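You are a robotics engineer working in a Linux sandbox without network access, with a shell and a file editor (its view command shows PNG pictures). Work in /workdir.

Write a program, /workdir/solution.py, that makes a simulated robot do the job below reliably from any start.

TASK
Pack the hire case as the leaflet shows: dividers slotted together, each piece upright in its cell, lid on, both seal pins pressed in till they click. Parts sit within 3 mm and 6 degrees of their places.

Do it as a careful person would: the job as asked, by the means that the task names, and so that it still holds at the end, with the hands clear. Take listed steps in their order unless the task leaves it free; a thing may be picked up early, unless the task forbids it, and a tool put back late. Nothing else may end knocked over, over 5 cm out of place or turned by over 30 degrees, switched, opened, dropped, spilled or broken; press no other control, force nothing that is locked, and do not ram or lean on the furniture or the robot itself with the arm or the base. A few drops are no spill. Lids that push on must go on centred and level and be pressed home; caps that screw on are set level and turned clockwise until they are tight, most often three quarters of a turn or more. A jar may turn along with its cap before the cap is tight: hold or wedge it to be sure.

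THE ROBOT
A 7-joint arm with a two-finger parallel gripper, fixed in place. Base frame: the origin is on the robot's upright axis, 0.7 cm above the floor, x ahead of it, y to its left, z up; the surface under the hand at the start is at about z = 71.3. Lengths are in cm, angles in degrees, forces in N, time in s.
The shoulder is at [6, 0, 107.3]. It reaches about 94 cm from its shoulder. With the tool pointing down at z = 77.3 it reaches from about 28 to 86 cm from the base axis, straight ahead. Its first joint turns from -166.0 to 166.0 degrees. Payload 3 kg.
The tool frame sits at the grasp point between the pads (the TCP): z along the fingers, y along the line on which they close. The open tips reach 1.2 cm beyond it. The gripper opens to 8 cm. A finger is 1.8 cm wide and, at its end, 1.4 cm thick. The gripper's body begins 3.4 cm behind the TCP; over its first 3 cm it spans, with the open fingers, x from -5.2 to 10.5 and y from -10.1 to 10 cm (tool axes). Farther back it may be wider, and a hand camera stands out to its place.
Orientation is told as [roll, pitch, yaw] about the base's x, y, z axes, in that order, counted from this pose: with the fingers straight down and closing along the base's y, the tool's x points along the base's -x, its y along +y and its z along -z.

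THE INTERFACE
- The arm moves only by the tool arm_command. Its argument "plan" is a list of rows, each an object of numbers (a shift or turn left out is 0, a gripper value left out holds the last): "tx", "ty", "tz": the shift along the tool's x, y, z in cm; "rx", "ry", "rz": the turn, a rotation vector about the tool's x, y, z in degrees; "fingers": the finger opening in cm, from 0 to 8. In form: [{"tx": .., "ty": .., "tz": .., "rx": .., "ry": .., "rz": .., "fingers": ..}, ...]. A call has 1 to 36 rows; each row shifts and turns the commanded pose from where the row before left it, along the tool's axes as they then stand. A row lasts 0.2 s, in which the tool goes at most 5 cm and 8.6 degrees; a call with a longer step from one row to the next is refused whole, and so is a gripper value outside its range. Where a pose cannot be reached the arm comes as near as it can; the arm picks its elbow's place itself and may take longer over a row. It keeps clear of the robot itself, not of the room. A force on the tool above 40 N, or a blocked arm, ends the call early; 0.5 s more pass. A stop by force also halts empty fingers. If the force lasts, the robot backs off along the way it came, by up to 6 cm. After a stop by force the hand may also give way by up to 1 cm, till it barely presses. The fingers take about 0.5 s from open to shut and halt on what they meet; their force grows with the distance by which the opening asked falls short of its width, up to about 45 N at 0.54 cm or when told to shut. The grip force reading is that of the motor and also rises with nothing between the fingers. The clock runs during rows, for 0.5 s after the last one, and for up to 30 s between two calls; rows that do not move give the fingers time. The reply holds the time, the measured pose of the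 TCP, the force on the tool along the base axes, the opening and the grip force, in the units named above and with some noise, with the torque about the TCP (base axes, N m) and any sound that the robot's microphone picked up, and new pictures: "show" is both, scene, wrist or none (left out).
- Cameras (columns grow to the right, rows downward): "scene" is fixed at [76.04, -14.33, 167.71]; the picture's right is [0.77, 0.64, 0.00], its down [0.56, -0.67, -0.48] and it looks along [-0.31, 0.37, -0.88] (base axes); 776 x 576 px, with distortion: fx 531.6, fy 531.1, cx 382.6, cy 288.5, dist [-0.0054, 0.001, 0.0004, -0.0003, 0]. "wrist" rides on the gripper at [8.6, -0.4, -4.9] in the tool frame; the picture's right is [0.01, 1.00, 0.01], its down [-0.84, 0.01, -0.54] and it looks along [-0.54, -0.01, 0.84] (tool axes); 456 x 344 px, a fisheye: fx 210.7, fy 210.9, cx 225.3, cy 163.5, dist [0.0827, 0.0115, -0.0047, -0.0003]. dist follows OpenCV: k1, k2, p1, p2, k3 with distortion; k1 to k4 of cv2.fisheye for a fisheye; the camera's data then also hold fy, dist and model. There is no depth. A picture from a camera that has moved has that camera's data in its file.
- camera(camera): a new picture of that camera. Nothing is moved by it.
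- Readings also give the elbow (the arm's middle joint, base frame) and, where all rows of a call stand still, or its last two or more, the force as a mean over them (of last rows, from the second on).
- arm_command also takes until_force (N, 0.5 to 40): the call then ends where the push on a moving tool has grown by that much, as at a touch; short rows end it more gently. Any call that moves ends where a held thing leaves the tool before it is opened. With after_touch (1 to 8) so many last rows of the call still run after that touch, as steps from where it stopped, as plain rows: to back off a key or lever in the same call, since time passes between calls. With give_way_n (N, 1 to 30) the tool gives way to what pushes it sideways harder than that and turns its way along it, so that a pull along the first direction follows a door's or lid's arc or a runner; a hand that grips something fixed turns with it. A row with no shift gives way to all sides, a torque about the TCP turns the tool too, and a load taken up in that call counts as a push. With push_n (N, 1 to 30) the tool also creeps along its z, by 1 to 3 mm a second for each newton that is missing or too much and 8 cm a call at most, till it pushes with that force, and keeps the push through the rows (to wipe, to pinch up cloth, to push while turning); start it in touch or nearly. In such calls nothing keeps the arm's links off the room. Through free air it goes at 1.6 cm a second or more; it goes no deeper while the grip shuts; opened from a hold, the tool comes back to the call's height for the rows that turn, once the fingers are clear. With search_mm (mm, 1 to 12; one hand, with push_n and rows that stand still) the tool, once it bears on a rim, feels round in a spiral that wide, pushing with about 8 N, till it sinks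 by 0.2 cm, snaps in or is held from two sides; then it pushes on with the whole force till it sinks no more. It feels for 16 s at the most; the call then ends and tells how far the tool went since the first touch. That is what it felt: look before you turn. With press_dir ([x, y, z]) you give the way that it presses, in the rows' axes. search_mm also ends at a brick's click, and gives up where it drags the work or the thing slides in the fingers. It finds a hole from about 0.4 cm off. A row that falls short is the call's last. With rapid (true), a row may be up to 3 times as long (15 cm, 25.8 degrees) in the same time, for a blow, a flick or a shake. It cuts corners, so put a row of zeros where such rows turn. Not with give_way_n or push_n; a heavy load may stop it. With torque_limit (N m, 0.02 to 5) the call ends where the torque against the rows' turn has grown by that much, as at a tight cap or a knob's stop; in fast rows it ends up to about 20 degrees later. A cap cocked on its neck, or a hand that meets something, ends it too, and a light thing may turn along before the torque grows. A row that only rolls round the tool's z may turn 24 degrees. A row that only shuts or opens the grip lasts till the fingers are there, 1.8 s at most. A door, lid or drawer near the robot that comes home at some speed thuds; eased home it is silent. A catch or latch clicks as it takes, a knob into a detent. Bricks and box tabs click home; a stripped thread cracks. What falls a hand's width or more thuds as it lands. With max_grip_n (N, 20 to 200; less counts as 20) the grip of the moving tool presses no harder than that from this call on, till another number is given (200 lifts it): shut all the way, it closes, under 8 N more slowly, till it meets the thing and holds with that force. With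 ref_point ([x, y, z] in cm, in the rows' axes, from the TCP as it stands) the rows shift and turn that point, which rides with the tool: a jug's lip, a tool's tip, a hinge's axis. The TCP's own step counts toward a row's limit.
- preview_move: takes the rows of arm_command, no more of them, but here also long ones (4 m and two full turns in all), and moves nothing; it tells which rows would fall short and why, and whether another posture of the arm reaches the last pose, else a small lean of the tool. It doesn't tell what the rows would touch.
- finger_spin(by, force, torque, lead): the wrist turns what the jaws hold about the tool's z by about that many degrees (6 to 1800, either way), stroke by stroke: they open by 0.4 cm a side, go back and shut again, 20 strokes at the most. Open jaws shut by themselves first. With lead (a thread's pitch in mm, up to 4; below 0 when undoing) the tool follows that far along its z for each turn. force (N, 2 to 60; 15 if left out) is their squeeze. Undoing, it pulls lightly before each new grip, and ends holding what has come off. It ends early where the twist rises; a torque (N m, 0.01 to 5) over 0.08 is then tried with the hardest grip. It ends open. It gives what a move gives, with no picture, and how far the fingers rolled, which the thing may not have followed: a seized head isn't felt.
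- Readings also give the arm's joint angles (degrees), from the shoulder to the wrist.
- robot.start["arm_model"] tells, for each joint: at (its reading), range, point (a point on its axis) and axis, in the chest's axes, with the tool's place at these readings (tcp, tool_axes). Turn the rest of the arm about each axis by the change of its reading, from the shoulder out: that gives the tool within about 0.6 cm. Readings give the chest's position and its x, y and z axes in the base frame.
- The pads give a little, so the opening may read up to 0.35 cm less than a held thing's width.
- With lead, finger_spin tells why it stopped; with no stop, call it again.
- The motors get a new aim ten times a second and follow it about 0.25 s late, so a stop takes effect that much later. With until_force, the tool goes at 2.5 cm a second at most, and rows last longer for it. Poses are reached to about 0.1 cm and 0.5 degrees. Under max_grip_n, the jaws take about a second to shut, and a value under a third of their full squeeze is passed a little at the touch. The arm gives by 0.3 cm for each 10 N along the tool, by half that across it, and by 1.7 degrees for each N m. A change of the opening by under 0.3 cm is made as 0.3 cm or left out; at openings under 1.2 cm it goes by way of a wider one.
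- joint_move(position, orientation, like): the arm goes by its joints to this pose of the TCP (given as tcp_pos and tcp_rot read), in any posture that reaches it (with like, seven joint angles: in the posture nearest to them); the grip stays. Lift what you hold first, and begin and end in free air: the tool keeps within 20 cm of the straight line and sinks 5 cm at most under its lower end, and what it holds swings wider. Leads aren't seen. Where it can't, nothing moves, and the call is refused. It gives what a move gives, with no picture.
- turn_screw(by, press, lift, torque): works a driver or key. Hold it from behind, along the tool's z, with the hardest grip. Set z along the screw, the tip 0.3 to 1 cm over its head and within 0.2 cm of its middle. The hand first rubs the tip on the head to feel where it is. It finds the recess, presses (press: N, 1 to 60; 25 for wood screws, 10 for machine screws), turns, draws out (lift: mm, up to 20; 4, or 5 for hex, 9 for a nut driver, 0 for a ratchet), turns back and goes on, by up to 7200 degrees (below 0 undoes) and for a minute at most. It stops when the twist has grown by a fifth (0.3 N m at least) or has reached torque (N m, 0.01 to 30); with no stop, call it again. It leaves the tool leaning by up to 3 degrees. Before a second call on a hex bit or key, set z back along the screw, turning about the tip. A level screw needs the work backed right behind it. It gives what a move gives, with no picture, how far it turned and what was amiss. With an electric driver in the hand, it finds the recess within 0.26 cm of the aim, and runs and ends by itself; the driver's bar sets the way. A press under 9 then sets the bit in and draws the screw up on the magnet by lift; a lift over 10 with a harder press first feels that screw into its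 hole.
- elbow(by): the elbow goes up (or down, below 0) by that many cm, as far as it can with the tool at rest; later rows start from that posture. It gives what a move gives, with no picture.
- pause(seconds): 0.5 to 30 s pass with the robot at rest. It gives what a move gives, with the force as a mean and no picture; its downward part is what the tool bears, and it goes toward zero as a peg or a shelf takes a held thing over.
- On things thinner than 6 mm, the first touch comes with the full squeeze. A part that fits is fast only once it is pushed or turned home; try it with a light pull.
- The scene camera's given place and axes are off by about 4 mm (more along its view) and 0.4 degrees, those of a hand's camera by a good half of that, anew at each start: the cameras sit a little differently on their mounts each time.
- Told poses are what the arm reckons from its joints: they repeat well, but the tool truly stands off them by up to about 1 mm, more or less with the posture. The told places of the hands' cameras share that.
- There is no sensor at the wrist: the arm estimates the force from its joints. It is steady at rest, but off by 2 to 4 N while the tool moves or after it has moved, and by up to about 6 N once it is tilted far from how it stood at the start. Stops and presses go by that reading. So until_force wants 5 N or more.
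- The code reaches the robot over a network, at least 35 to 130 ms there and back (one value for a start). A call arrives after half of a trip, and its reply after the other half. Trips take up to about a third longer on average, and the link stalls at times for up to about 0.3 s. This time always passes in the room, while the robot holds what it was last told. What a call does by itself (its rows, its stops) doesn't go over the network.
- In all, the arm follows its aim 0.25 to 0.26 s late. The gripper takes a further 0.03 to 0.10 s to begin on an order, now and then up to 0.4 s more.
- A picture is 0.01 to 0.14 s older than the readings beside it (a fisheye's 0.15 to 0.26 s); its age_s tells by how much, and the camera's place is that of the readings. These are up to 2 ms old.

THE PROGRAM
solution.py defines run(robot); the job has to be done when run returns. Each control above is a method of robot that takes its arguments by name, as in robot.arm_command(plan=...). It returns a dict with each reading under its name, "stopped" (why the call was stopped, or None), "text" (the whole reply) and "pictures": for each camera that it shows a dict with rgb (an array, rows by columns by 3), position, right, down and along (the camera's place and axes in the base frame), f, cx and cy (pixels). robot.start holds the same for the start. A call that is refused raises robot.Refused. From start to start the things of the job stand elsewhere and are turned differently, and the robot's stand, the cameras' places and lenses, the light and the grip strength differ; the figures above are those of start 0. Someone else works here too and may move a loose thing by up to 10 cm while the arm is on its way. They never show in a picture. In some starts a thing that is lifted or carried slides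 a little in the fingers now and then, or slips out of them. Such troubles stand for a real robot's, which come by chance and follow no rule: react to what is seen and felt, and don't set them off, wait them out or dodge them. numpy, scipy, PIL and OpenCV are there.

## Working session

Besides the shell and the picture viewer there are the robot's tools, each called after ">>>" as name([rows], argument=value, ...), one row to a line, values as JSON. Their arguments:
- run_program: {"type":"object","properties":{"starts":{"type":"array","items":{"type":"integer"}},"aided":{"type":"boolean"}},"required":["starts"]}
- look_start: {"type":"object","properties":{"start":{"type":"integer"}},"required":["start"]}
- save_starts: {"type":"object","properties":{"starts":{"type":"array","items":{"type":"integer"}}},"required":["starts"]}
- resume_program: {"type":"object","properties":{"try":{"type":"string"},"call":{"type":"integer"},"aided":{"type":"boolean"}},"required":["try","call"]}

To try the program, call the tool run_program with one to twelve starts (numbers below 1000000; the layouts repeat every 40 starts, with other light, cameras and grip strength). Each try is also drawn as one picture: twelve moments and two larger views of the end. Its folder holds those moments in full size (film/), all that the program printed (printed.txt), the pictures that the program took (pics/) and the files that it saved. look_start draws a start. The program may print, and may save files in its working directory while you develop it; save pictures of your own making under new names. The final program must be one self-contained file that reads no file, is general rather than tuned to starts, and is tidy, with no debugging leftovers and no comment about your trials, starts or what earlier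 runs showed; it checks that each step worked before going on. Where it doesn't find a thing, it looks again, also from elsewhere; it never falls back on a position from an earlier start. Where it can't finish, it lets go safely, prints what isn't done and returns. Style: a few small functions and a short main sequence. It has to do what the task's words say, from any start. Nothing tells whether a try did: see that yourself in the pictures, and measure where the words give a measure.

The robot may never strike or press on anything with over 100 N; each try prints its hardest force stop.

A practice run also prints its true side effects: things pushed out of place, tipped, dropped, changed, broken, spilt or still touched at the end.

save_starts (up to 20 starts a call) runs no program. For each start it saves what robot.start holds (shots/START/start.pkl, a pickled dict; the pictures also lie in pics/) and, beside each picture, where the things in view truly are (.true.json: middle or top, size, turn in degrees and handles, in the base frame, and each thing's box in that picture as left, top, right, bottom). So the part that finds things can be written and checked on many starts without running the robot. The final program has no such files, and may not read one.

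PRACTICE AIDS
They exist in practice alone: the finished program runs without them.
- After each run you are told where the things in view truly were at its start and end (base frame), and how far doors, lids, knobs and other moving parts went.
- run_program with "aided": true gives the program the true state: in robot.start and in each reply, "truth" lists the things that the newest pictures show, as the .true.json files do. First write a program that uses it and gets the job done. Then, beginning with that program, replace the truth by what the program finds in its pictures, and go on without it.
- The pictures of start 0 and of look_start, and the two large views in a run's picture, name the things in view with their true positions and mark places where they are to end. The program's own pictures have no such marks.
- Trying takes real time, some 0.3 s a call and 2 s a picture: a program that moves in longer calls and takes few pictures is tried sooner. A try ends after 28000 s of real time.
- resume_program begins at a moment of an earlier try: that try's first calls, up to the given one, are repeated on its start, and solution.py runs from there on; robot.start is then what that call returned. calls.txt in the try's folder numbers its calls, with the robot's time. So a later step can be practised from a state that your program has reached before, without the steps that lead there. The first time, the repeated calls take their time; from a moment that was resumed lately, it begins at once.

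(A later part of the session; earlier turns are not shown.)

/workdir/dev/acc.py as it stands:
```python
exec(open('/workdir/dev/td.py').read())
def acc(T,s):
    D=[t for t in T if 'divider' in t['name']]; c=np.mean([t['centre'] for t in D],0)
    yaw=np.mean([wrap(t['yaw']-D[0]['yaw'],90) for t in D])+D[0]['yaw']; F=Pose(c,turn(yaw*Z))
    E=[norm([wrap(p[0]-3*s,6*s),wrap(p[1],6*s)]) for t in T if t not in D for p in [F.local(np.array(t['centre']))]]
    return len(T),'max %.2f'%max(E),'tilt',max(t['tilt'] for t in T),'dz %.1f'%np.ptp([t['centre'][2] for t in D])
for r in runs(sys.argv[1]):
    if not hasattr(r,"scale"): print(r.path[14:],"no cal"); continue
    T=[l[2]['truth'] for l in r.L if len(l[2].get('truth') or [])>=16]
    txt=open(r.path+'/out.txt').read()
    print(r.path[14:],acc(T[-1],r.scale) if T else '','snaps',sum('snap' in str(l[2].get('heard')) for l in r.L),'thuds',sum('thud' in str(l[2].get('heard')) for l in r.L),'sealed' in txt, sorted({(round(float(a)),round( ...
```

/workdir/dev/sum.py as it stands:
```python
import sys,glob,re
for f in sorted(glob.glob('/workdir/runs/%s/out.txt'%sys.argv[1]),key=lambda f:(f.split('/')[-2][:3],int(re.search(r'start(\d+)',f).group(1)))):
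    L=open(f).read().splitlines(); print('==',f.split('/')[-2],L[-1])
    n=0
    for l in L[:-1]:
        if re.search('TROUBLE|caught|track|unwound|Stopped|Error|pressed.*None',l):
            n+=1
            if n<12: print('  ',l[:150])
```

>>> run_program(starts=[83,85,86,88,89,91,93,134,95,96,97,98], aided=true)

```text
start 83: the program ran to its end; ended at 1818 s after 689 calls; force stops 0; side effects: none; picture: runs/041_start83/film.png
truly, at the start (base frame, cm): long divider middle [9.3, 52.1, 74.0], turned 136.0 degrees; long divider middle [11.2, 54.0, 74.0], turned 136.0 degrees; short divider middle [3.6, 46.3, 74.0], turned 136.0 degrees; short divider middle [5.5, 48.2, 74.0], turned 136.0 degrees; short divider middle [7.4, 50.1, 74.0], turned 136.0 degrees; shot glass middle [43.4, 14.4, 75.1], turned -24.0 degrees; shot glass middle [54.1, 23.2, 75.1], turned 179.0 degrees; shot glass middle [55.6, -0.3, 75.1], turned 34.0 degrees; shot glass middle [53.9, 13.1, 75.1], turned -144.0 degrees; votive glass middle [60.9, 22.1, 75.0], turned 119.0 degrees; votive glass middle [51.0, -0.5, 75.0], turned -123.0 degrees; votive glass middle [58.9, 36.7, 75.0], turned 39.0 degrees; votive glass middle [60.0, 29.0, 75.0], turned -19.0 degrees; sauce pot middle [50.1, 5.5, 74.9], turned -20.0 degrees; sauce pot middle [66.6, 4.5, 74.7], turned 42.0 degrees; sauce pot middle [31.9, 21.1, 74.9], turned 5.0 degrees
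truly, at the end (base frame, cm): long divider middle [42.6, 40.9, 74.4], turned 136.0 degrees; long divider middle [38.3, 36.5, 74.4], turned 136.0 degrees; short divider middle [40.5, 38.7, 74.4], turned 46.0 degrees; short divider middle [36.1, 43.0, 74.4], turned 46.0 degrees; short divider middle [44.9, 34.4, 74.4], turned -134.0 degrees; shot glass middle [38.4, 32.2, 75.5], turned 8.0 degrees; shot glass middle [47.0, 41.1, 75.5], turned -165.0 degrees; shot glass middle [42.6, 45.4, 75.5], turned 64.0 degrees; shot glass middle [33.9, 36.4, 75.5], turned -52.0 degrees; votive glass middle [42.8, 36.6, 75.4], turned -179.0 degrees; votive glass middle [47.2, 32.3, 75.4], turned 130.0 degrees; votive glass middle [38.2, 41.0, 75.4], turned 80.0 degrees; votive glass middle [33.8, 45.3, 75.4], turned -3.0 degrees; sauce pot middle [29.5, 40.7, 75.3], turned 26.0 degrees; sauce pot middle [51.5, 36.8, 75.3], turned 149.0 degrees; sauce pot middle [42.9, 27.9, 75.3], turned 6.0 degrees
cpu 66 calls 690 pics 233

start 85: the program ran to its end; ended at 1364 s after 539 calls; force stops 0; side effects: none; picture: runs/041_start85/film.png
truly, at the start (base frame, cm): long divider middle [17.5, 59.8, 74.5], turned 136.0 degrees; long divider middle [19.3, 61.7, 74.5], turned 136.0 degrees; short divider middle [13.8, 52.0, 74.5], turned 130.0 degrees; short divider middle [13.9, 56.0, 74.5], turned -50.0 degrees; short divider middle [14.9, 59.2, 74.5], turned 133.0 degrees; shot glass middle [63.1, 34.7, 75.6], turned -172.0 degrees; shot glass middle [41.4, 25.1, 75.6], turned 41.0 degrees; shot glass middle [69.4, 42.7, 75.6], turned -135.0 degrees; shot glass middle [77.9, 17.7, 75.0], turned 139.0 degrees; votive glass middle [28.9, 36.2, 75.5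], turned 45.0 degrees; votive glass middle [65.9, 24.5, 75.5], turned -29.0 degrees; votive glass middle [74.3, 36.5, 75.5], turned 157.0 degrees; votive glass middle [84.1, 28.1, 75.5], turned -85.0 degrees; sauce pot middle [66.0, 9.1, 75.4], turned 144.0 degrees; sauce pot middle [68.8, 17.6, 75.4], turned -39.0 degrees; sauce pot middle [74.3, 23.1, 75.4], turned 67.0 degrees
truly, at the end (base frame, cm): long divider middle [45.7, 44.8, 74.9], turned 136.0 degrees; long divider middle [49.8, 49.1, 74.9], turned 136.0 degrees; short divider middle [43.4, 51.2, 74.9], turned 46.0 degrees; short divider middle [52.1, 42.8, 74.9], turned -134.0 degrees; short divider middle [47.7, 47.0, 74.9], turned 46.0 degrees; shot glass middle [41.2, 44.8, 75.9], turned -156.0 degrees; shot glass middle [54.0, 49.2, 75.9], turned 58.0 degrees; shot glass middle [49.7, 53.4, 75.9], turned -119.0 degrees; shot glass middle [45.7, 40.5, 75.9], turned 140.0 degrees; votive glass middle [45.5, 49.0, 75.8], turned 26.0 degrees; votive glass middle [49.8, 45.0, 75.8], turned -58.0 degrees; votive glass middle [41.1, 53.3, 75.8], turned 173.0 degrees; votive glass middle [54.2, 40.7, 75.8], turned -59.0 degrees; sauce pot middle [50.0, 36.3, 75.8], turned -157.0 degrees; sauce pot middle [45.3, 57.6, 75.8], turned -8.0 degrees; sauce pot middle [37.0, 49.0, 75.8], turned 99.0 degrees
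cpu 54 calls 540 pics 166

start 86: the program ran to its end; ended at 1318 s after 529 calls; force stops 0; side effects: none; picture: runs/041_start86/film.png
truly, at the start (base frame, cm): long divider middle [7.5, 49.3, 74.0], turned 138.0 degrees; long divider middle [9.3, 51.3, 74.0], turned 138.0 degrees; short divider middle [0.7, 43.0, 74.0], turned 137.0 degrees; short divider middle [3.9, 45.3, 74.0], turned 138.0 degrees; short divider middle [5.7, 47.3, 74.0], turned 138.0 degrees; shot glass middle [41.4, 4.0, 74.8], turned -110.0 degrees; shot glass middle [55.4, 5.9, 75.1], turned -141.0 degrees; shot glass middle [70.3, 21.8, 75.1], turned 105.0 degrees; shot glass middle [58.5, 30.4, 75.1], turned 174.0 degrees; votive glass middle [59.6, -3.6, 74.7], turned 58.0 degrees; votive glass middle [29.3, 19.8, 75.0], turned 11.0 degrees; votive glass middle [68.7, 10.3, 75.0], turned -4.0 degrees; votive glass middle [36.9, 13.7, 75.0], turned 72.0 degrees; sauce pot middle [70.1, 28.9, 74.6], turned -170.0 degrees; sauce pot middle [48.2, -1.7, 74.7], turned 64.0 degrees; sauce pot middle [54.9, 21.9, 74.9], turned -122.0 degrees
truly, at the end (base frame, cm): long divider middle [41.2, 39.7, 74.4], turned 139.0 degrees; long divider middle [37.1, 35.0, 74.4], turned 139.0 degrees; short divider middle [39.2, 37.3, 74.4], turned 49.0 degrees; short divider middle [34.5, 41.4, 74.4], turned 49.0 degrees; short divider middle [43.9, 33.3, 74.4], turned 49.0 degrees; shot glass middle [37.3, 30.6, 75.5], turned -47.0 degrees; shot glass middle [32.7, 34.7, 75.5], turned -93.0 degrees; shot glass middle [45.6, 39.9, 75.5], turned 139.0 degrees; shot glass middle [40.9, 44.0, 75.5], turned -166.0 degrees; votive glass middle [46.2, 31.3, 75.4],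 turned -178.0 degrees; votive glass middle [32.2, 43.4, 75.4], turned 14.0 degrees; votive glass middle [41.6, 35.3, 75.4], turned 60.0 degrees; votive glass middle [37.0, 39.3, 75.4], turned 91.0 degrees; sauce pot middle [28.2, 38.8, 75.3], turned -152.0 degrees; sauce pot middle [50.2, 35.9, 75.3], turned 115.0 degrees; sauce pot middle [42.1, 26.6, 75.3], turned -104.0 degrees
cpu 48 calls 530 pics 154

start 88: the program ran to its end; ended at 1419 s after 566 calls; force stops 0; side effects: none; picture: runs/041_start88/film.png
truly, at the start (base frame, cm): long divider middle [16.3, 61.4, 75.1], turned 141.0 degrees; long divider middle [17.9, 63.3, 75.1], turned 141.0 degrees; short divider middle [11.7, 55.5, 75.1], turned 141.0 degrees; short divider middle [13.2, 57.4, 75.1], turned 141.0 degrees; short divider middle [14.8, 59.4, 75.1], turned 141.0 degrees; shot glass middle [82.1, 41.5, 75.9], turned 156.0 degrees; shot glass middle [57.2, 36.5, 76.2], turned -169.0 degrees; shot glass middle [52.5, 30.8, 76.2], turned 18.0 degrees; shot glass middle [65.8, 44.2, 76.2], turned -33.0 degrees; votive glass middle [56.5, 19.2, 76.1], turned -96.0 degrees; votive glass middle [72.8, 17.0, 75.5], turned -58.0 degrees; votive glass middle [72.7, 34.1, 76.1], turned -106.0 degrees; votive glass middle [87.0, 35.1, 75.5], turned -166.0 degrees; sauce pot middle [65.9, 9.4, 75.4], turned -100.0 degrees; sauce pot middle [61.3, 29.3, 76.0], turned 73.0 degrees; sauce pot middle [74.9, 27.9, 76.0], turned 35.0 degrees
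truly, at the end (base frame, cm): long divider middle [44.7, 49.7, 75.5], turned 141.0 degrees; long divider middle [48.3, 54.2, 75.5], turned 141.0 degrees; short divider middle [46.5, 52.0, 75.5], turned 51.0 degrees; short divider middle [42.0, 55.6, 75.5], turned 52.0 degrees; short divider middle [51.1, 48.4, 75.5], turned 52.0 degrees; shot glass middle [45.0, 45.6, 76.5], turned 58.0 degrees; shot glass middle [52.3, 54.7, 76.5], turned -148.0 degrees; shot glass middle [47.9, 58.3, 76.5], turned 39.0 degrees; shot glass middle [40.6, 49.1, 76.5], turned -12.0 degrees; votive glass middle [44.2, 53.7, 76.4], turned -60.0 degrees; votive glass middle [48.6, 50.2, 76.4], turned 83.0 degrees; votive glass middle [39.7, 57.3, 76.4], turned -84.0 degrees; votive glass middle [53.3, 46.6, 76.4], turned 111.0 degrees; sauce pot middle [57.0, 51.1, 76.4], turned -63.0 degrees; sauce pot middle [43.3, 61.9, 76.4], turned 94.0 degrees; sauce pot middle [36.2, 52.9, 76.4], turned 72.0 degrees
cpu 53 calls 567 pics 169

start 89: the program ran to its end; ended at 1401 s after 566 calls; force stops 0; side effects: none; picture: runs/041_start89/film.png
truly, at the start (base frame, cm): long divider middle [25.8, 57.1, 73.7], turned 139.0 degrees; long divider middle [27.5, 59.0, 73.7], turned 139.0 degrees; short divider middle [19.2, 51.5, 73.7], turned -29.0 degrees; short divider middle [22.4, 53.2, 73.7], turned 139.0 degrees; short divider middle [23.3, 56.7, 73.7], turned 136.0 degrees; shot glass middle [67.1, 14.7, 74.8], turned -169.0 degrees; shot glass middle [80.5, 24.1, 74.8], turned 109.0 degrees; shot glass middle [61.0, 10.8, 74.5], turned 131.0 degrees; shot glass middle [66.7, 55.4, 74.5], turned 122.0 degrees; votive glass middle [71.7, 9.2, 74.7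], turned 46.0 degrees; votive glass middle [73.9, 37.7, 74.7], turned 61.0 degrees; votive glass middle [54.7, 16.4, 74.4], turned 41.0 degrees; votive glass middle [71.4, 24.3, 74.7], turned 158.0 degrees; sauce pot middle [53.5, 27.9, 74.6], turned 167.0 degrees; sauce pot middle [45.2, 35.9, 74.6], turned -49.0 degrees; sauce pot middle [85.5, 15.4, 74.0], turned -51.0 degrees
truly, at the end (base frame, cm): long divider middle [54.2, 43.5, 74.1], turned 139.0 degrees; long divider middle [58.1, 47.9, 74.1], turned 138.0 degrees; short divider middle [56.1, 45.6, 74.1], turned -131.0 degrees; short divider middle [60.6, 41.8, 74.1], turned 48.0 degrees; short divider middle [51.8, 49.6, 74.1], turned 49.0 degrees; shot glass middle [50.0, 43.2, 75.2], turned -161.0 degrees; shot glass middle [57.9, 52.0, 75.2], turned 143.0 degrees; shot glass middle [62.3, 48.1, 75.2], turned 164.0 degrees; shot glass middle [54.4, 39.2, 75.2], turned 31.0 degrees; votive glass middle [62.9, 39.7, 75.1], turned 50.0 degrees; votive glass middle [54.0, 47.6, 75.1], turned 80.0 degrees; votive glass middle [58.3, 43.7, 75.1], turned 60.0 degrees; votive glass middle [49.5, 51.6, 75.1], turned -168.0 degrees; sauce pot middle [53.5, 55.9, 75.0], turned -174.0 degrees; sauce pot middle [66.8, 44.3, 75.0], turned -46.0 degrees; sauce pot middle [58.8, 35.3, 75.0], turned -3.0 degrees
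cpu 51 calls 567 pics 173

start 91: the program ran to its end; ended at 1491 s after 573 calls; force stops 0; side effects: none; picture: runs/041_start91/film.png
truly, at the start (base frame, cm): long divider middle [0.0, 69.1, 75.4], turned 130.0 degrees; long divider middle [2.5, 70.2, 75.4], turned 136.0 degrees; short divider middle [-6.9, 63.0, 75.4], turned 135.0 degrees; short divider middle [-3.1, 64.4, 75.4], turned -38.0 degrees; short divider middle [-1.2, 66.3, 75.4], turned 136.0 degrees; shot glass middle [7.3, 48.5, 76.5], turned -28.0 degrees; shot glass middle [26.4, 32.4, 76.5], turned -114.0 degrees; shot glass middle [58.6, 21.9, 76.2], turned 69.0 degrees; shot glass middle [64.7, 35.5, 76.5], turned -144.0 degrees; votive glass middle [33.8, 28.2, 76.4], turned -80.0 degrees; votive glass middle [48.2, 44.1, 76.4], turned -127.0 degrees; votive glass middle [50.2, 19.9, 76.4], turned -112.0 degrees; votive glass middle [59.7, 31.8, 76.4], turned 85.0 degrees; sauce pot middle [53.7, 47.4, 76.3], turned 31.0 degrees; sauce pot middle [41.1, 14.2, 76.1], turned 24.0 degrees; sauce pot middle [62.3, 42.6, 76.3], turned 14.0 degrees
truly, at the end (base frame, cm): long divider middle [33.5, 57.4, 75.8], turned 137.0 degrees; long divider middle [29.3, 53.0, 75.8], turned 137.0 degrees; short divider middle [31.4, 55.2, 75.8], turned 47.0 degrees; short divider middle [26.9, 59.4, 75.8], turned -133.0 degrees; short divider middle [35.8, 51.0, 75.8], turned 47.0 degrees; shot glass middle [37.9, 57.6, 76.9], turned -71.0 degrees; shot glass middle [24.9, 52.7, 76.9], turned -126.0 degrees; shot glass middle [29.4, 48.4, 76.9], turned -169.0 degrees; shot glass middle [33.3, 61.8, 76.9], turned -127.0 degrees; votive glass middle [24.6, 61.5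, 76.8], turned -78.0 degrees; votive glass middle [38.2, 48.8, 76.8], turned -111.0 degrees; votive glass middle [33.5, 53.1, 76.8], turned -95.0 degrees; votive glass middle [29.2, 57.3, 76.8], turned 102.0 degrees; sauce pot middle [28.9, 66.0, 76.7], turned 32.0 degrees; sauce pot middle [20.4, 57.0, 76.7], turned 58.0 degrees; sauce pot middle [34.0, 44.2, 76.7], turned 31.0 degrees
cpu 55 calls 574 pics 190

start 93: the program ran to its end; ended at 1334 s after 552 calls; force stops 0; side effects: none; picture: runs/041_start93/film.png
truly, at the start (base frame, cm): long divider middle [12.4, 67.1, 73.5], turned 140.0 degrees; long divider middle [14.1, 69.1, 73.5], turned 140.0 degrees; short divider middle [7.5, 61.3, 73.5], turned 140.0 degrees; short divider middle [9.2, 63.2, 73.5], turned 140.0 degrees; short divider middle [10.8, 65.2, 73.5], turned 140.0 degrees; shot glass middle [60.4, 21.7, 74.6], turned -47.0 degrees; shot glass middle [32.5, 35.8, 74.3], turned 94.0 degrees; shot glass middle [45.8, 72.7, 74.3], turned -108.0 degrees; shot glass middle [54.4, 30.2, 74.6], turned 50.0 degrees; votive glass middle [68.1, 21.2, 73.9], turned -135.0 degrees; votive glass middle [76.2, 46.8, 74.2], turned 5.0 degrees; votive glass middle [66.2, 40.4, 74.5], turned 158.0 degrees; votive glass middle [58.4, 62.0, 74.2], turned 41.0 degrees; sauce pot middle [41.6, 32.0, 74.4], turned -6.0 degrees; sauce pot middle [62.1, 14.5, 73.8], turned 134.0 degrees; sauce pot middle [65.3, 56.2, 74.1], turned 90.0 degrees
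truly, at the end (base frame, cm): long divider middle [41.0, 54.3, 73.9], turned 140.0 degrees; long divider middle [44.7, 58.8, 73.9], turned 140.0 degrees; short divider middle [42.9, 56.5, 73.9], turned 51.0 degrees; short divider middle [38.4, 60.3, 73.9], turned 50.0 degrees; short divider middle [47.4, 52.8, 73.9], turned 51.0 degrees; shot glass middle [36.9, 53.8, 74.9], turned -12.0 degrees; shot glass middle [48.9, 59.2, 74.9], turned 82.0 degrees; shot glass middle [41.4, 50.1, 74.9], turned 138.0 degrees; shot glass middle [44.5, 62.9, 74.9], turned 72.0 degrees; votive glass middle [36.0, 62.0, 74.8], turned -85.0 degrees; votive glass middle [49.6, 50.8, 74.8], turned -75.0 degrees; votive glass middle [40.6, 58.4, 74.8], turned 149.0 degrees; votive glass middle [45.1, 54.7, 74.8], turned -43.0 degrees; sauce pot middle [53.5, 55.4, 74.8], turned -1.0 degrees; sauce pot middle [39.8, 66.7, 74.8], turned 168.0 degrees; sauce pot middle [46.0, 46.3, 74.8], turned -160.0 degrees
cpu 39 calls 553 pics 156

start 134: the program ran to its end; ended at 1387 s after 547 calls; force stops 0; side effects: none; picture: runs/041_start134/film.png
truly, at the start (base frame, cm): long divider middle [24.4, 43.7, 73.6], turned 130.0 degrees; long divider middle [27.1, 45.9, 73.6], turned 131.0 degrees; short divider middle [19.4, 39.3, 73.6], turned 131.0 degrees; short divider middle [22.0, 40.0, 73.6], turned 131.0 degrees; short divider middle [23.2, 42.6, 73.6], turned 131.0 degrees; shot glass middle [47.6, 14.8, 74.6], turned 76.0 degrees; shot glass middle [73.2, 18.8, 74.6], turned 20.0 degrees; shot glass middle [62.7, 12.2, 74.6], turned -101.0 degrees; shot glass middle [84.3, 14.8, 74.3], turned -23.0 degrees; votive glass middle [49.0, -0.5,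 74.3], turned 110.0 degrees; votive glass middle [58.4, 0.3, 74.5], turned 148.0 degrees; votive glass middle [46.6, 7.4, 74.5], turned -2.0 degrees; votive glass middle [73.0, 27.7, 74.3], turned 129.0 degrees; sauce pot middle [59.6, -9.1, 74.5], turned -180.0 degrees; sauce pot middle [81.3, -0.1, 74.2], turned -64.0 degrees; sauce pot middle [73.1, 5.3, 74.5], turned -67.0 degrees
truly, at the end (base frame, cm): long divider middle [51.4, 27.0, 74.0], turned 131.0 degrees; long divider middle [55.8, 30.9, 74.0], turned 131.0 degrees; short divider middle [53.6, 28.9, 74.0], turned 42.0 degrees; short divider middle [57.5, 24.5, 74.0], turned 42.0 degrees; short divider middle [49.7, 33.3, 74.0], turned 41.0 degrees; shot glass middle [47.3, 27.3, 75.0], turned 103.0 degrees; shot glass middle [56.0, 34.9, 75.0], turned 47.0 degrees; shot glass middle [60.0, 30.7, 75.0], turned -74.0 degrees; shot glass middle [51.0, 22.9, 75.0], turned 19.0 degrees; votive glass middle [51.5, 31.0, 74.9], turned 152.0 degrees; votive glass middle [47.7, 35.5, 74.9], turned -170.0 degrees; votive glass middle [55.5, 26.7, 74.9], turned 24.0 degrees; votive glass middle [59.4, 22.3, 74.9], turned 139.0 degrees; sauce pot middle [63.8, 26.3, 74.8], turned -123.0 degrees; sauce pot middle [43.3, 31.7, 74.8], turned 39.0 degrees; sauce pot middle [52.1, 39.4, 74.8], turned -26.0 degrees
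cpu 48 calls 548 pics 171

start 95: the program ran to its end; ended at 1315 s after 533 calls; force stops 0; side effects: none; picture: runs/041_start95/film.png
truly, at the start (base frame, cm): long divider middle [3.5, 57.1, 75.2], turned 138.0 degrees; long divider middle [5.3, 59.1, 75.2], turned 138.0 degrees; short divider middle [-1.9, 51.1, 75.2], turned 138.0 degrees; short divider middle [-0.1, 53.1, 75.2], turned 138.0 degrees; short divider middle [1.7, 55.1, 75.2], turned -42.0 degrees; shot glass middle [62.8, 20.9, 76.3], turned -31.0 degrees; shot glass middle [58.4, 11.4, 76.3], turned 125.0 degrees; shot glass middle [51.9, 18.6, 76.3], turned -135.0 degrees; shot glass middle [41.9, 58.3, 76.0], turned 176.0 degrees; votive glass middle [29.5, 22.0, 76.2], turned 155.0 degrees; votive glass middle [46.4, 24.1, 76.2], turned -72.0 degrees; votive glass middle [35.6, 16.8, 76.2], turned 131.0 degrees; votive glass middle [48.2, 4.2, 76.2], turned -38.0 degrees; sauce pot middle [44.0, 10.6, 76.1], turned -140.0 degrees; sauce pot middle [70.4, 21.6, 75.9], turned -143.0 degrees; sauce pot middle [64.7, 34.8, 76.1], turned -116.0 degrees
truly, at the end (base frame, cm): long divider middle [32.7, 42.5, 75.6], turned 139.0 degrees; long divider middle [36.8, 47.1, 75.6], turned 139.0 degrees; short divider middle [34.7, 44.8, 75.6], turned 49.0 degrees; short divider middle [39.4, 40.8, 75.6], turned 49.0 degrees; short divider middle [30.2, 48.9, 75.6], turned -132.0 degrees; shot glass middle [41.1, 47.4, 76.7], turned 3.0 degrees; shot glass middle [36.6, 51.5, 76.7], turned 160.0 degrees; shot glass middle [28.4, 42.3, 76.7], turned -102.0 degrees; shot glass middle [33.0, 38.1, 76.7], turned -180.0 degrees; votive glass middle [27.8, 51.0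, 76.6], turned 162.0 degrees; votive glass middle [37.0, 42.8, 76.6], turned -68.0 degrees; votive glass middle [32.4, 46.9, 76.6], turned 149.0 degrees; votive glass middle [41.7, 38.7, 76.6], turned -19.0 degrees; sauce pot middle [31.8, 55.5, 76.5], turned -107.0 degrees; sauce pot middle [37.6, 34.2, 76.5], turned -5.0 degrees; sauce pot middle [45.8, 43.4, 76.5], turned -98.0 degrees
cpu 47 calls 534 pics 158

start 96: the program ran to its end; ended at 1392 s after 558 calls; force stops 0; side effects: none; picture: runs/041_start96/film.png
truly, at the start (base frame, cm): long divider middle [23.2, 48.5, 74.9], turned 131.0 degrees; long divider middle [25.3, 49.3, 74.9], turned 134.0 degrees; short divider middle [17.4, 41.9, 74.9], turned -48.0 degrees; short divider middle [19.4, 45.2, 74.9], turned 131.0 degrees; short divider middle [21.3, 46.8, 74.9], turned 131.0 degrees; shot glass middle [76.7, 1.9, 75.6], turned -175.0 degrees; shot glass middle [34.5, 18.4, 75.6], turned -178.0 degrees; shot glass middle [50.5, -0.4, 75.6], turned -40.0 degrees; shot glass middle [74.0, 18.3, 75.9], turned -83.0 degrees; votive glass middle [66.8, -2.2, 75.8], turned 14.0 degrees; votive glass middle [52.8, 10.6, 75.8], turned 3.0 degrees; votive glass middle [65.0, 3.1, 75.8], turned 33.0 degrees; votive glass middle [65.5, 20.0, 75.8], turned -173.0 degrees; sauce pot middle [83.8, 5.6, 75.2], turned -111.0 degrees; sauce pot middle [58.3, -9.2, 75.2], turned -66.0 degrees; sauce pot middle [86.9, 13.1, 75.5], turned -48.0 degrees
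truly, at the end (base frame, cm): long divider middle [48.8, 31.3, 75.2], turned 131.0 degrees; long divider middle [53.2, 35.1, 75.2], turned 131.0 degrees; short divider middle [51.0, 33.2, 75.2], turned -139.0 degrees; short divider middle [47.2, 37.6, 75.2], turned 41.0 degrees; short divider middle [54.8, 28.8, 75.2], turned 41.0 degrees; shot glass middle [48.4, 27.1, 76.3], turned -104.0 degrees; shot glass middle [44.6, 31.6, 76.3], turned -166.0 degrees; shot glass middle [57.4, 34.8, 76.3], turned 6.0 degrees; shot glass middle [53.5, 39.1, 76.3], turned -57.0 degrees; votive glass middle [52.8, 31.1, 76.2], turned 55.0 degrees; votive glass middle [45.2, 39.8, 76.2], turned 29.0 degrees; votive glass middle [49.1, 35.3, 76.2], turned 48.0 degrees; votive glass middle [56.8, 26.6, 76.2], turned 167.0 degrees; sauce pot middle [61.2, 30.5, 76.1], turned -71.0 degrees; sauce pot middle [52.3, 22.8, 76.1], turned -29.0 degrees; sauce pot middle [40.8, 35.9, 76.1], turned -7.0 degrees
cpu 52 calls 559 pics 174

start 97: the program ran to its end; ended at 1372 s after 522 calls; force stops 0; side effects: none; picture: runs/041_start97/film.png
truly, at the start (base frame, cm): long divider middle [27.9, 56.6, 75.4], turned 132.0 degrees; long divider middle [29.9, 59.8, 75.4], turned -49.0 degrees; short divider middle [21.9, 52.8, 75.4], turned 131.0 degrees; short divider middle [23.9, 54.6, 75.4], turned 131.0 degrees; short divider middle [25.9, 56.3, 75.4], turned 131.0 degrees; shot glass middle [84.9, 21.3, 76.5], turned -55.0 degrees; shot glass middle [66.5, 11.5, 76.5], turned 28.0 degrees; shot glass middle [77.0, 41.3, 76.3], turned -70.0 degrees; shot glass middle [77.8, 34.7, 76.5], turned -56.0 degrees; votive glass middle [66.1, 21.9, 76.4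], turned 31.0 degrees; votive glass middle [73.7, 19.3, 76.4], turned -27.0 degrees; votive glass middle [49.6, 20.8, 76.4], turned -30.0 degrees; votive glass middle [59.5, 17.9, 76.4], turned -145.0 degrees; sauce pot middle [68.1, -4.5, 76.0], turned -137.0 degrees; sauce pot middle [71.0, 2.8, 76.3], turned -58.0 degrees; sauce pot middle [76.7, 7.1, 76.3], turned 136.0 degrees
truly, at the end (base frame, cm): long divider middle [59.7, 44.3, 75.8], turned 131.0 degrees; long divider middle [55.0, 40.3, 75.8], turned -49.0 degrees; short divider middle [57.4, 42.3, 75.8], turned 41.0 degrees; short divider middle [53.4, 46.9, 75.8], turned 41.0 degrees; short divider middle [61.4, 37.7, 75.8], turned 41.0 degrees; shot glass middle [50.7, 40.5, 76.9], turned -27.0 degrees; shot glass middle [60.0, 48.5, 76.9], turned 54.0 degrees; shot glass middle [54.7, 35.8, 76.9], turned -60.0 degrees; shot glass middle [64.0, 43.9, 76.9], turned -45.0 degrees; votive glass middle [63.4, 35.3, 76.8], turned 57.0 degrees; votive glass middle [59.4, 40.0, 76.8], turned 30.0 degrees; votive glass middle [55.4, 44.6, 76.8], turned -19.0 degrees; votive glass middle [51.3, 49.2, 76.8], turned -119.0 degrees; sauce pot middle [58.8, 31.3, 76.7], turned -21.0 degrees; sauce pot middle [56.0, 53.2, 76.7], turned -17.0 degrees; sauce pot middle [68.0, 39.3, 76.7], turned 177.0 degrees
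cpu 46 calls 523 pics 189

start 98: the program ran to its end; ended at 1626 s after 599 calls; force stops 0; side effects: none; picture: runs/041_start98/film.png
truly, at the start (base frame, cm): long divider middle [42.3, 25.4, 74.1], turned 91.0 degrees; long divider middle [44.8, 25.5, 74.1], turned 91.0 degrees; short divider middle [34.6, 25.2, 74.1], turned -89.0 degrees; short divider middle [37.2, 25.3, 74.1], turned -95.0 degrees; short divider middle [39.6, 24.4, 74.1], turned 84.0 degrees; shot glass middle [41.9, -35.7, 75.2], turned 18.0 degrees; shot glass middle [57.1, -33.2, 75.2], turned 144.0 degrees; shot glass middle [69.8, -42.6, 74.9], turned 164.0 degrees; shot glass middle [39.9, -8.7, 75.2], turned 125.0 degrees; votive glass middle [57.5, -24.9, 75.1], turned 108.0 degrees; votive glass middle [32.8, -9.3, 74.9], turned 177.0 degrees; votive glass middle [35.1, -46.6, 74.5], turned -160.0 degrees; votive glass middle [69.4, -35.3, 74.8], turned 32.0 degrees; sauce pot middle [33.4, -24.9, 74.8], turned 46.0 degrees; sauce pot middle [45.5, -24.6, 75.0], turned 47.0 degrees; sauce pot middle [37.9, 8.5, 75.0], turned 85.0 degrees
truly, at the end (base frame, cm): long divider middle [57.2, -4.2, 74.5], turned 91.0 degrees; long divider middle [51.4, -4.3, 74.5], turned 91.0 degrees; short divider middle [54.3, -4.2, 74.5], turned -179.0 degrees; short divider middle [54.2, 1.6, 74.5], turned -179.0 degrees; short divider middle [54.4, -10.0, 74.5], turned 2.0 degrees; shot glass middle [60.0, -1.2, 75.5], turned 64.0 degrees; shot glass middle [48.3, -1.6, 75.5], turned -155.0 degrees; shot glass middle [48.4, -7.3, 75.5], turned -165.0 degrees; shot glass middle [60.3, -7.1, 75.5], turned 141.0 degrees; votive glass middle [54.2, -1.3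, 75.5], turned 125.0 degrees; votive glass middle [54.5, -13.2, 75.5], turned -137.0 degrees; votive glass middle [54.1, 4.5, 75.5], turned -99.0 degrees; votive glass middle [54.3, -7.3, 75.5], turned 32.0 degrees; sauce pot middle [48.1, 4.3, 75.4], turned 91.0 degrees; sauce pot middle [60.4, -13.0, 75.4], turned 78.0 degrees; sauce pot middle [59.9, 4.6, 75.4], turned 70.0 degrees
cpu 61 calls 600 pics 222
```

```bash
cd /workdir; sed -i 's/TROUBLE|caught|track|unwound|/TROUBLE|caught|track again|/' dev/sum.py; python3 dev/sum.py '041*'; python3 dev/acc.py '041*'
```

```text
== 041_start83 cpu 66 calls 690 pics 233
   [162] TROUBLE stopped in row 8: the held thing left the tool; the commanded pose is now the measured one
   [311] TROUBLE stopped in row 9: the held thing left the tool; the commanded pose is now the measured one
   [612] TROUBLE stopped in row 16: the held thing left the tool; the commanded pose is now the measured one
== 041_start85 cpu 54 calls 540 pics 166
   [393] TROUBLE stopped in row 1: the held thing left the tool; the commanded pose is now the measured one
== 041_start86 cpu 48 calls 530 pics 154
== 041_start88 cpu 53 calls 567 pics 169
   [185] TROUBLE the fingers missed
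== 041_start89 cpu 51 calls 567 pics 173
   [211] TROUBLE the fingers missed
== 041_start91 cpu 55 calls 574 pics 190
   [77] TROUBLE a pose is out of reach
== 041_start93 cpu 39 calls 553 pics 156
   [430]   track again [ 0.09 -0.01  0.  ] -0.11 0.81
   [454]   track again [0.01 0.09 0.  ] 0.03 0.81
== 041_start95 cpu 47 calls 534 pics 158
== 041_start96 cpu 52 calls 559 pics 174
   [378] TROUBLE stopped in row 7: the held thing left the tool; the commanded pose is now the measured one
== 041_start97 cpu 46 calls 523 pics 189
== 041_start98 cpu 61 calls 600 pics 222
   [237]   caught [ 0.07 -0.04  3.65]
== 041_start134 cpu 48 calls 548 pics 171
041_start83 (16, 'max 0.15', 'tilt', 0, 'dz 0.0') snaps 2 thuds 2 True [(-1, -20), (15, -19)]
041_start85 (16, 'max 0.21', 'tilt', 0, 'dz 0.0') snaps 2 thuds 0 True [(-10, -13), (7, -13)]
041_start86 (16, 'max 0.17', 'tilt', 0, 'dz 0.0') snaps 2 thuds 0 True [(-17, -25), (-10, -16)]
041_start88 (16, 'max 0.19', 'tilt', 0, 'dz 0.0') snaps 2 thuds 0 True [(-9, -22), (6, -20)]
041_start89 (16, 'max 0.15', 'tilt', 0, 'dz 0.0') snaps 2 thuds 0 True [(-10, -19), (1, -21)]
041_start91 (16, 'max 0.18', 'tilt', 0, 'dz 0.0') snaps 2 thuds 0 True [(4, -26), (20, -9)]
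041_start93 (16, 'max 0.18', 'tilt', 0, 'dz 0.0') snaps 2 thuds 0 True [(-17, -17), (23, -20)]
041_start95 (16, 'max 0.12', 'tilt', 1, 'dz 0.0') snaps 2 thuds 0 True [(5, -21), (7, -17)]
041_start96 (16, 'max 0.15', 'tilt', 0, 'dz 0.0') snaps 2 thuds 0 True [(-10, -14), (12, -14)]
041_start97 (16, 'max 0.19', 'tilt', 0, 'dz 0.0') snaps 2 thuds 0 True [(-5, -21), (20, 4)]
041_start98 (16, 'max 0.21', 'tilt', 0, 'dz 0.0') snaps 2 thuds 0 True [(-8, 14)]
041_start134 (16, 'max 0.20', 'tilt', 0, 'dz 0.0') snaps 2 thuds 0 True [(-6, -22), (18, -15)]
```

```bash
cd /workdir && ls && wc -l src/*.py && cat dev/mk.sh
```

```text
__pycache__
dev
pics
runs
shots
sol.py
solution.py
src
src_v016
start0
   395 src/a_base.py
   158 src/a_fit.py
   120 src/b_case.py
   217 src/c_cups.py
   213 src/d_parts.py
   339 src/e_bench.py
    75 src/f_case.py
   329 src/g_dividers.py
   193 src/h_cups.py
    59 src/i_lid.py
   148 src/j_pins.py
    45 src/z_main.py
  2291 total
#!/bin/bash
# mk.sh [extra files] : builds sol.py and solution.py
cd /workdir; cat src/*.py > sol.py; cat sol.py "$@" > solution.py; python3 -m py_compile solution.py
```

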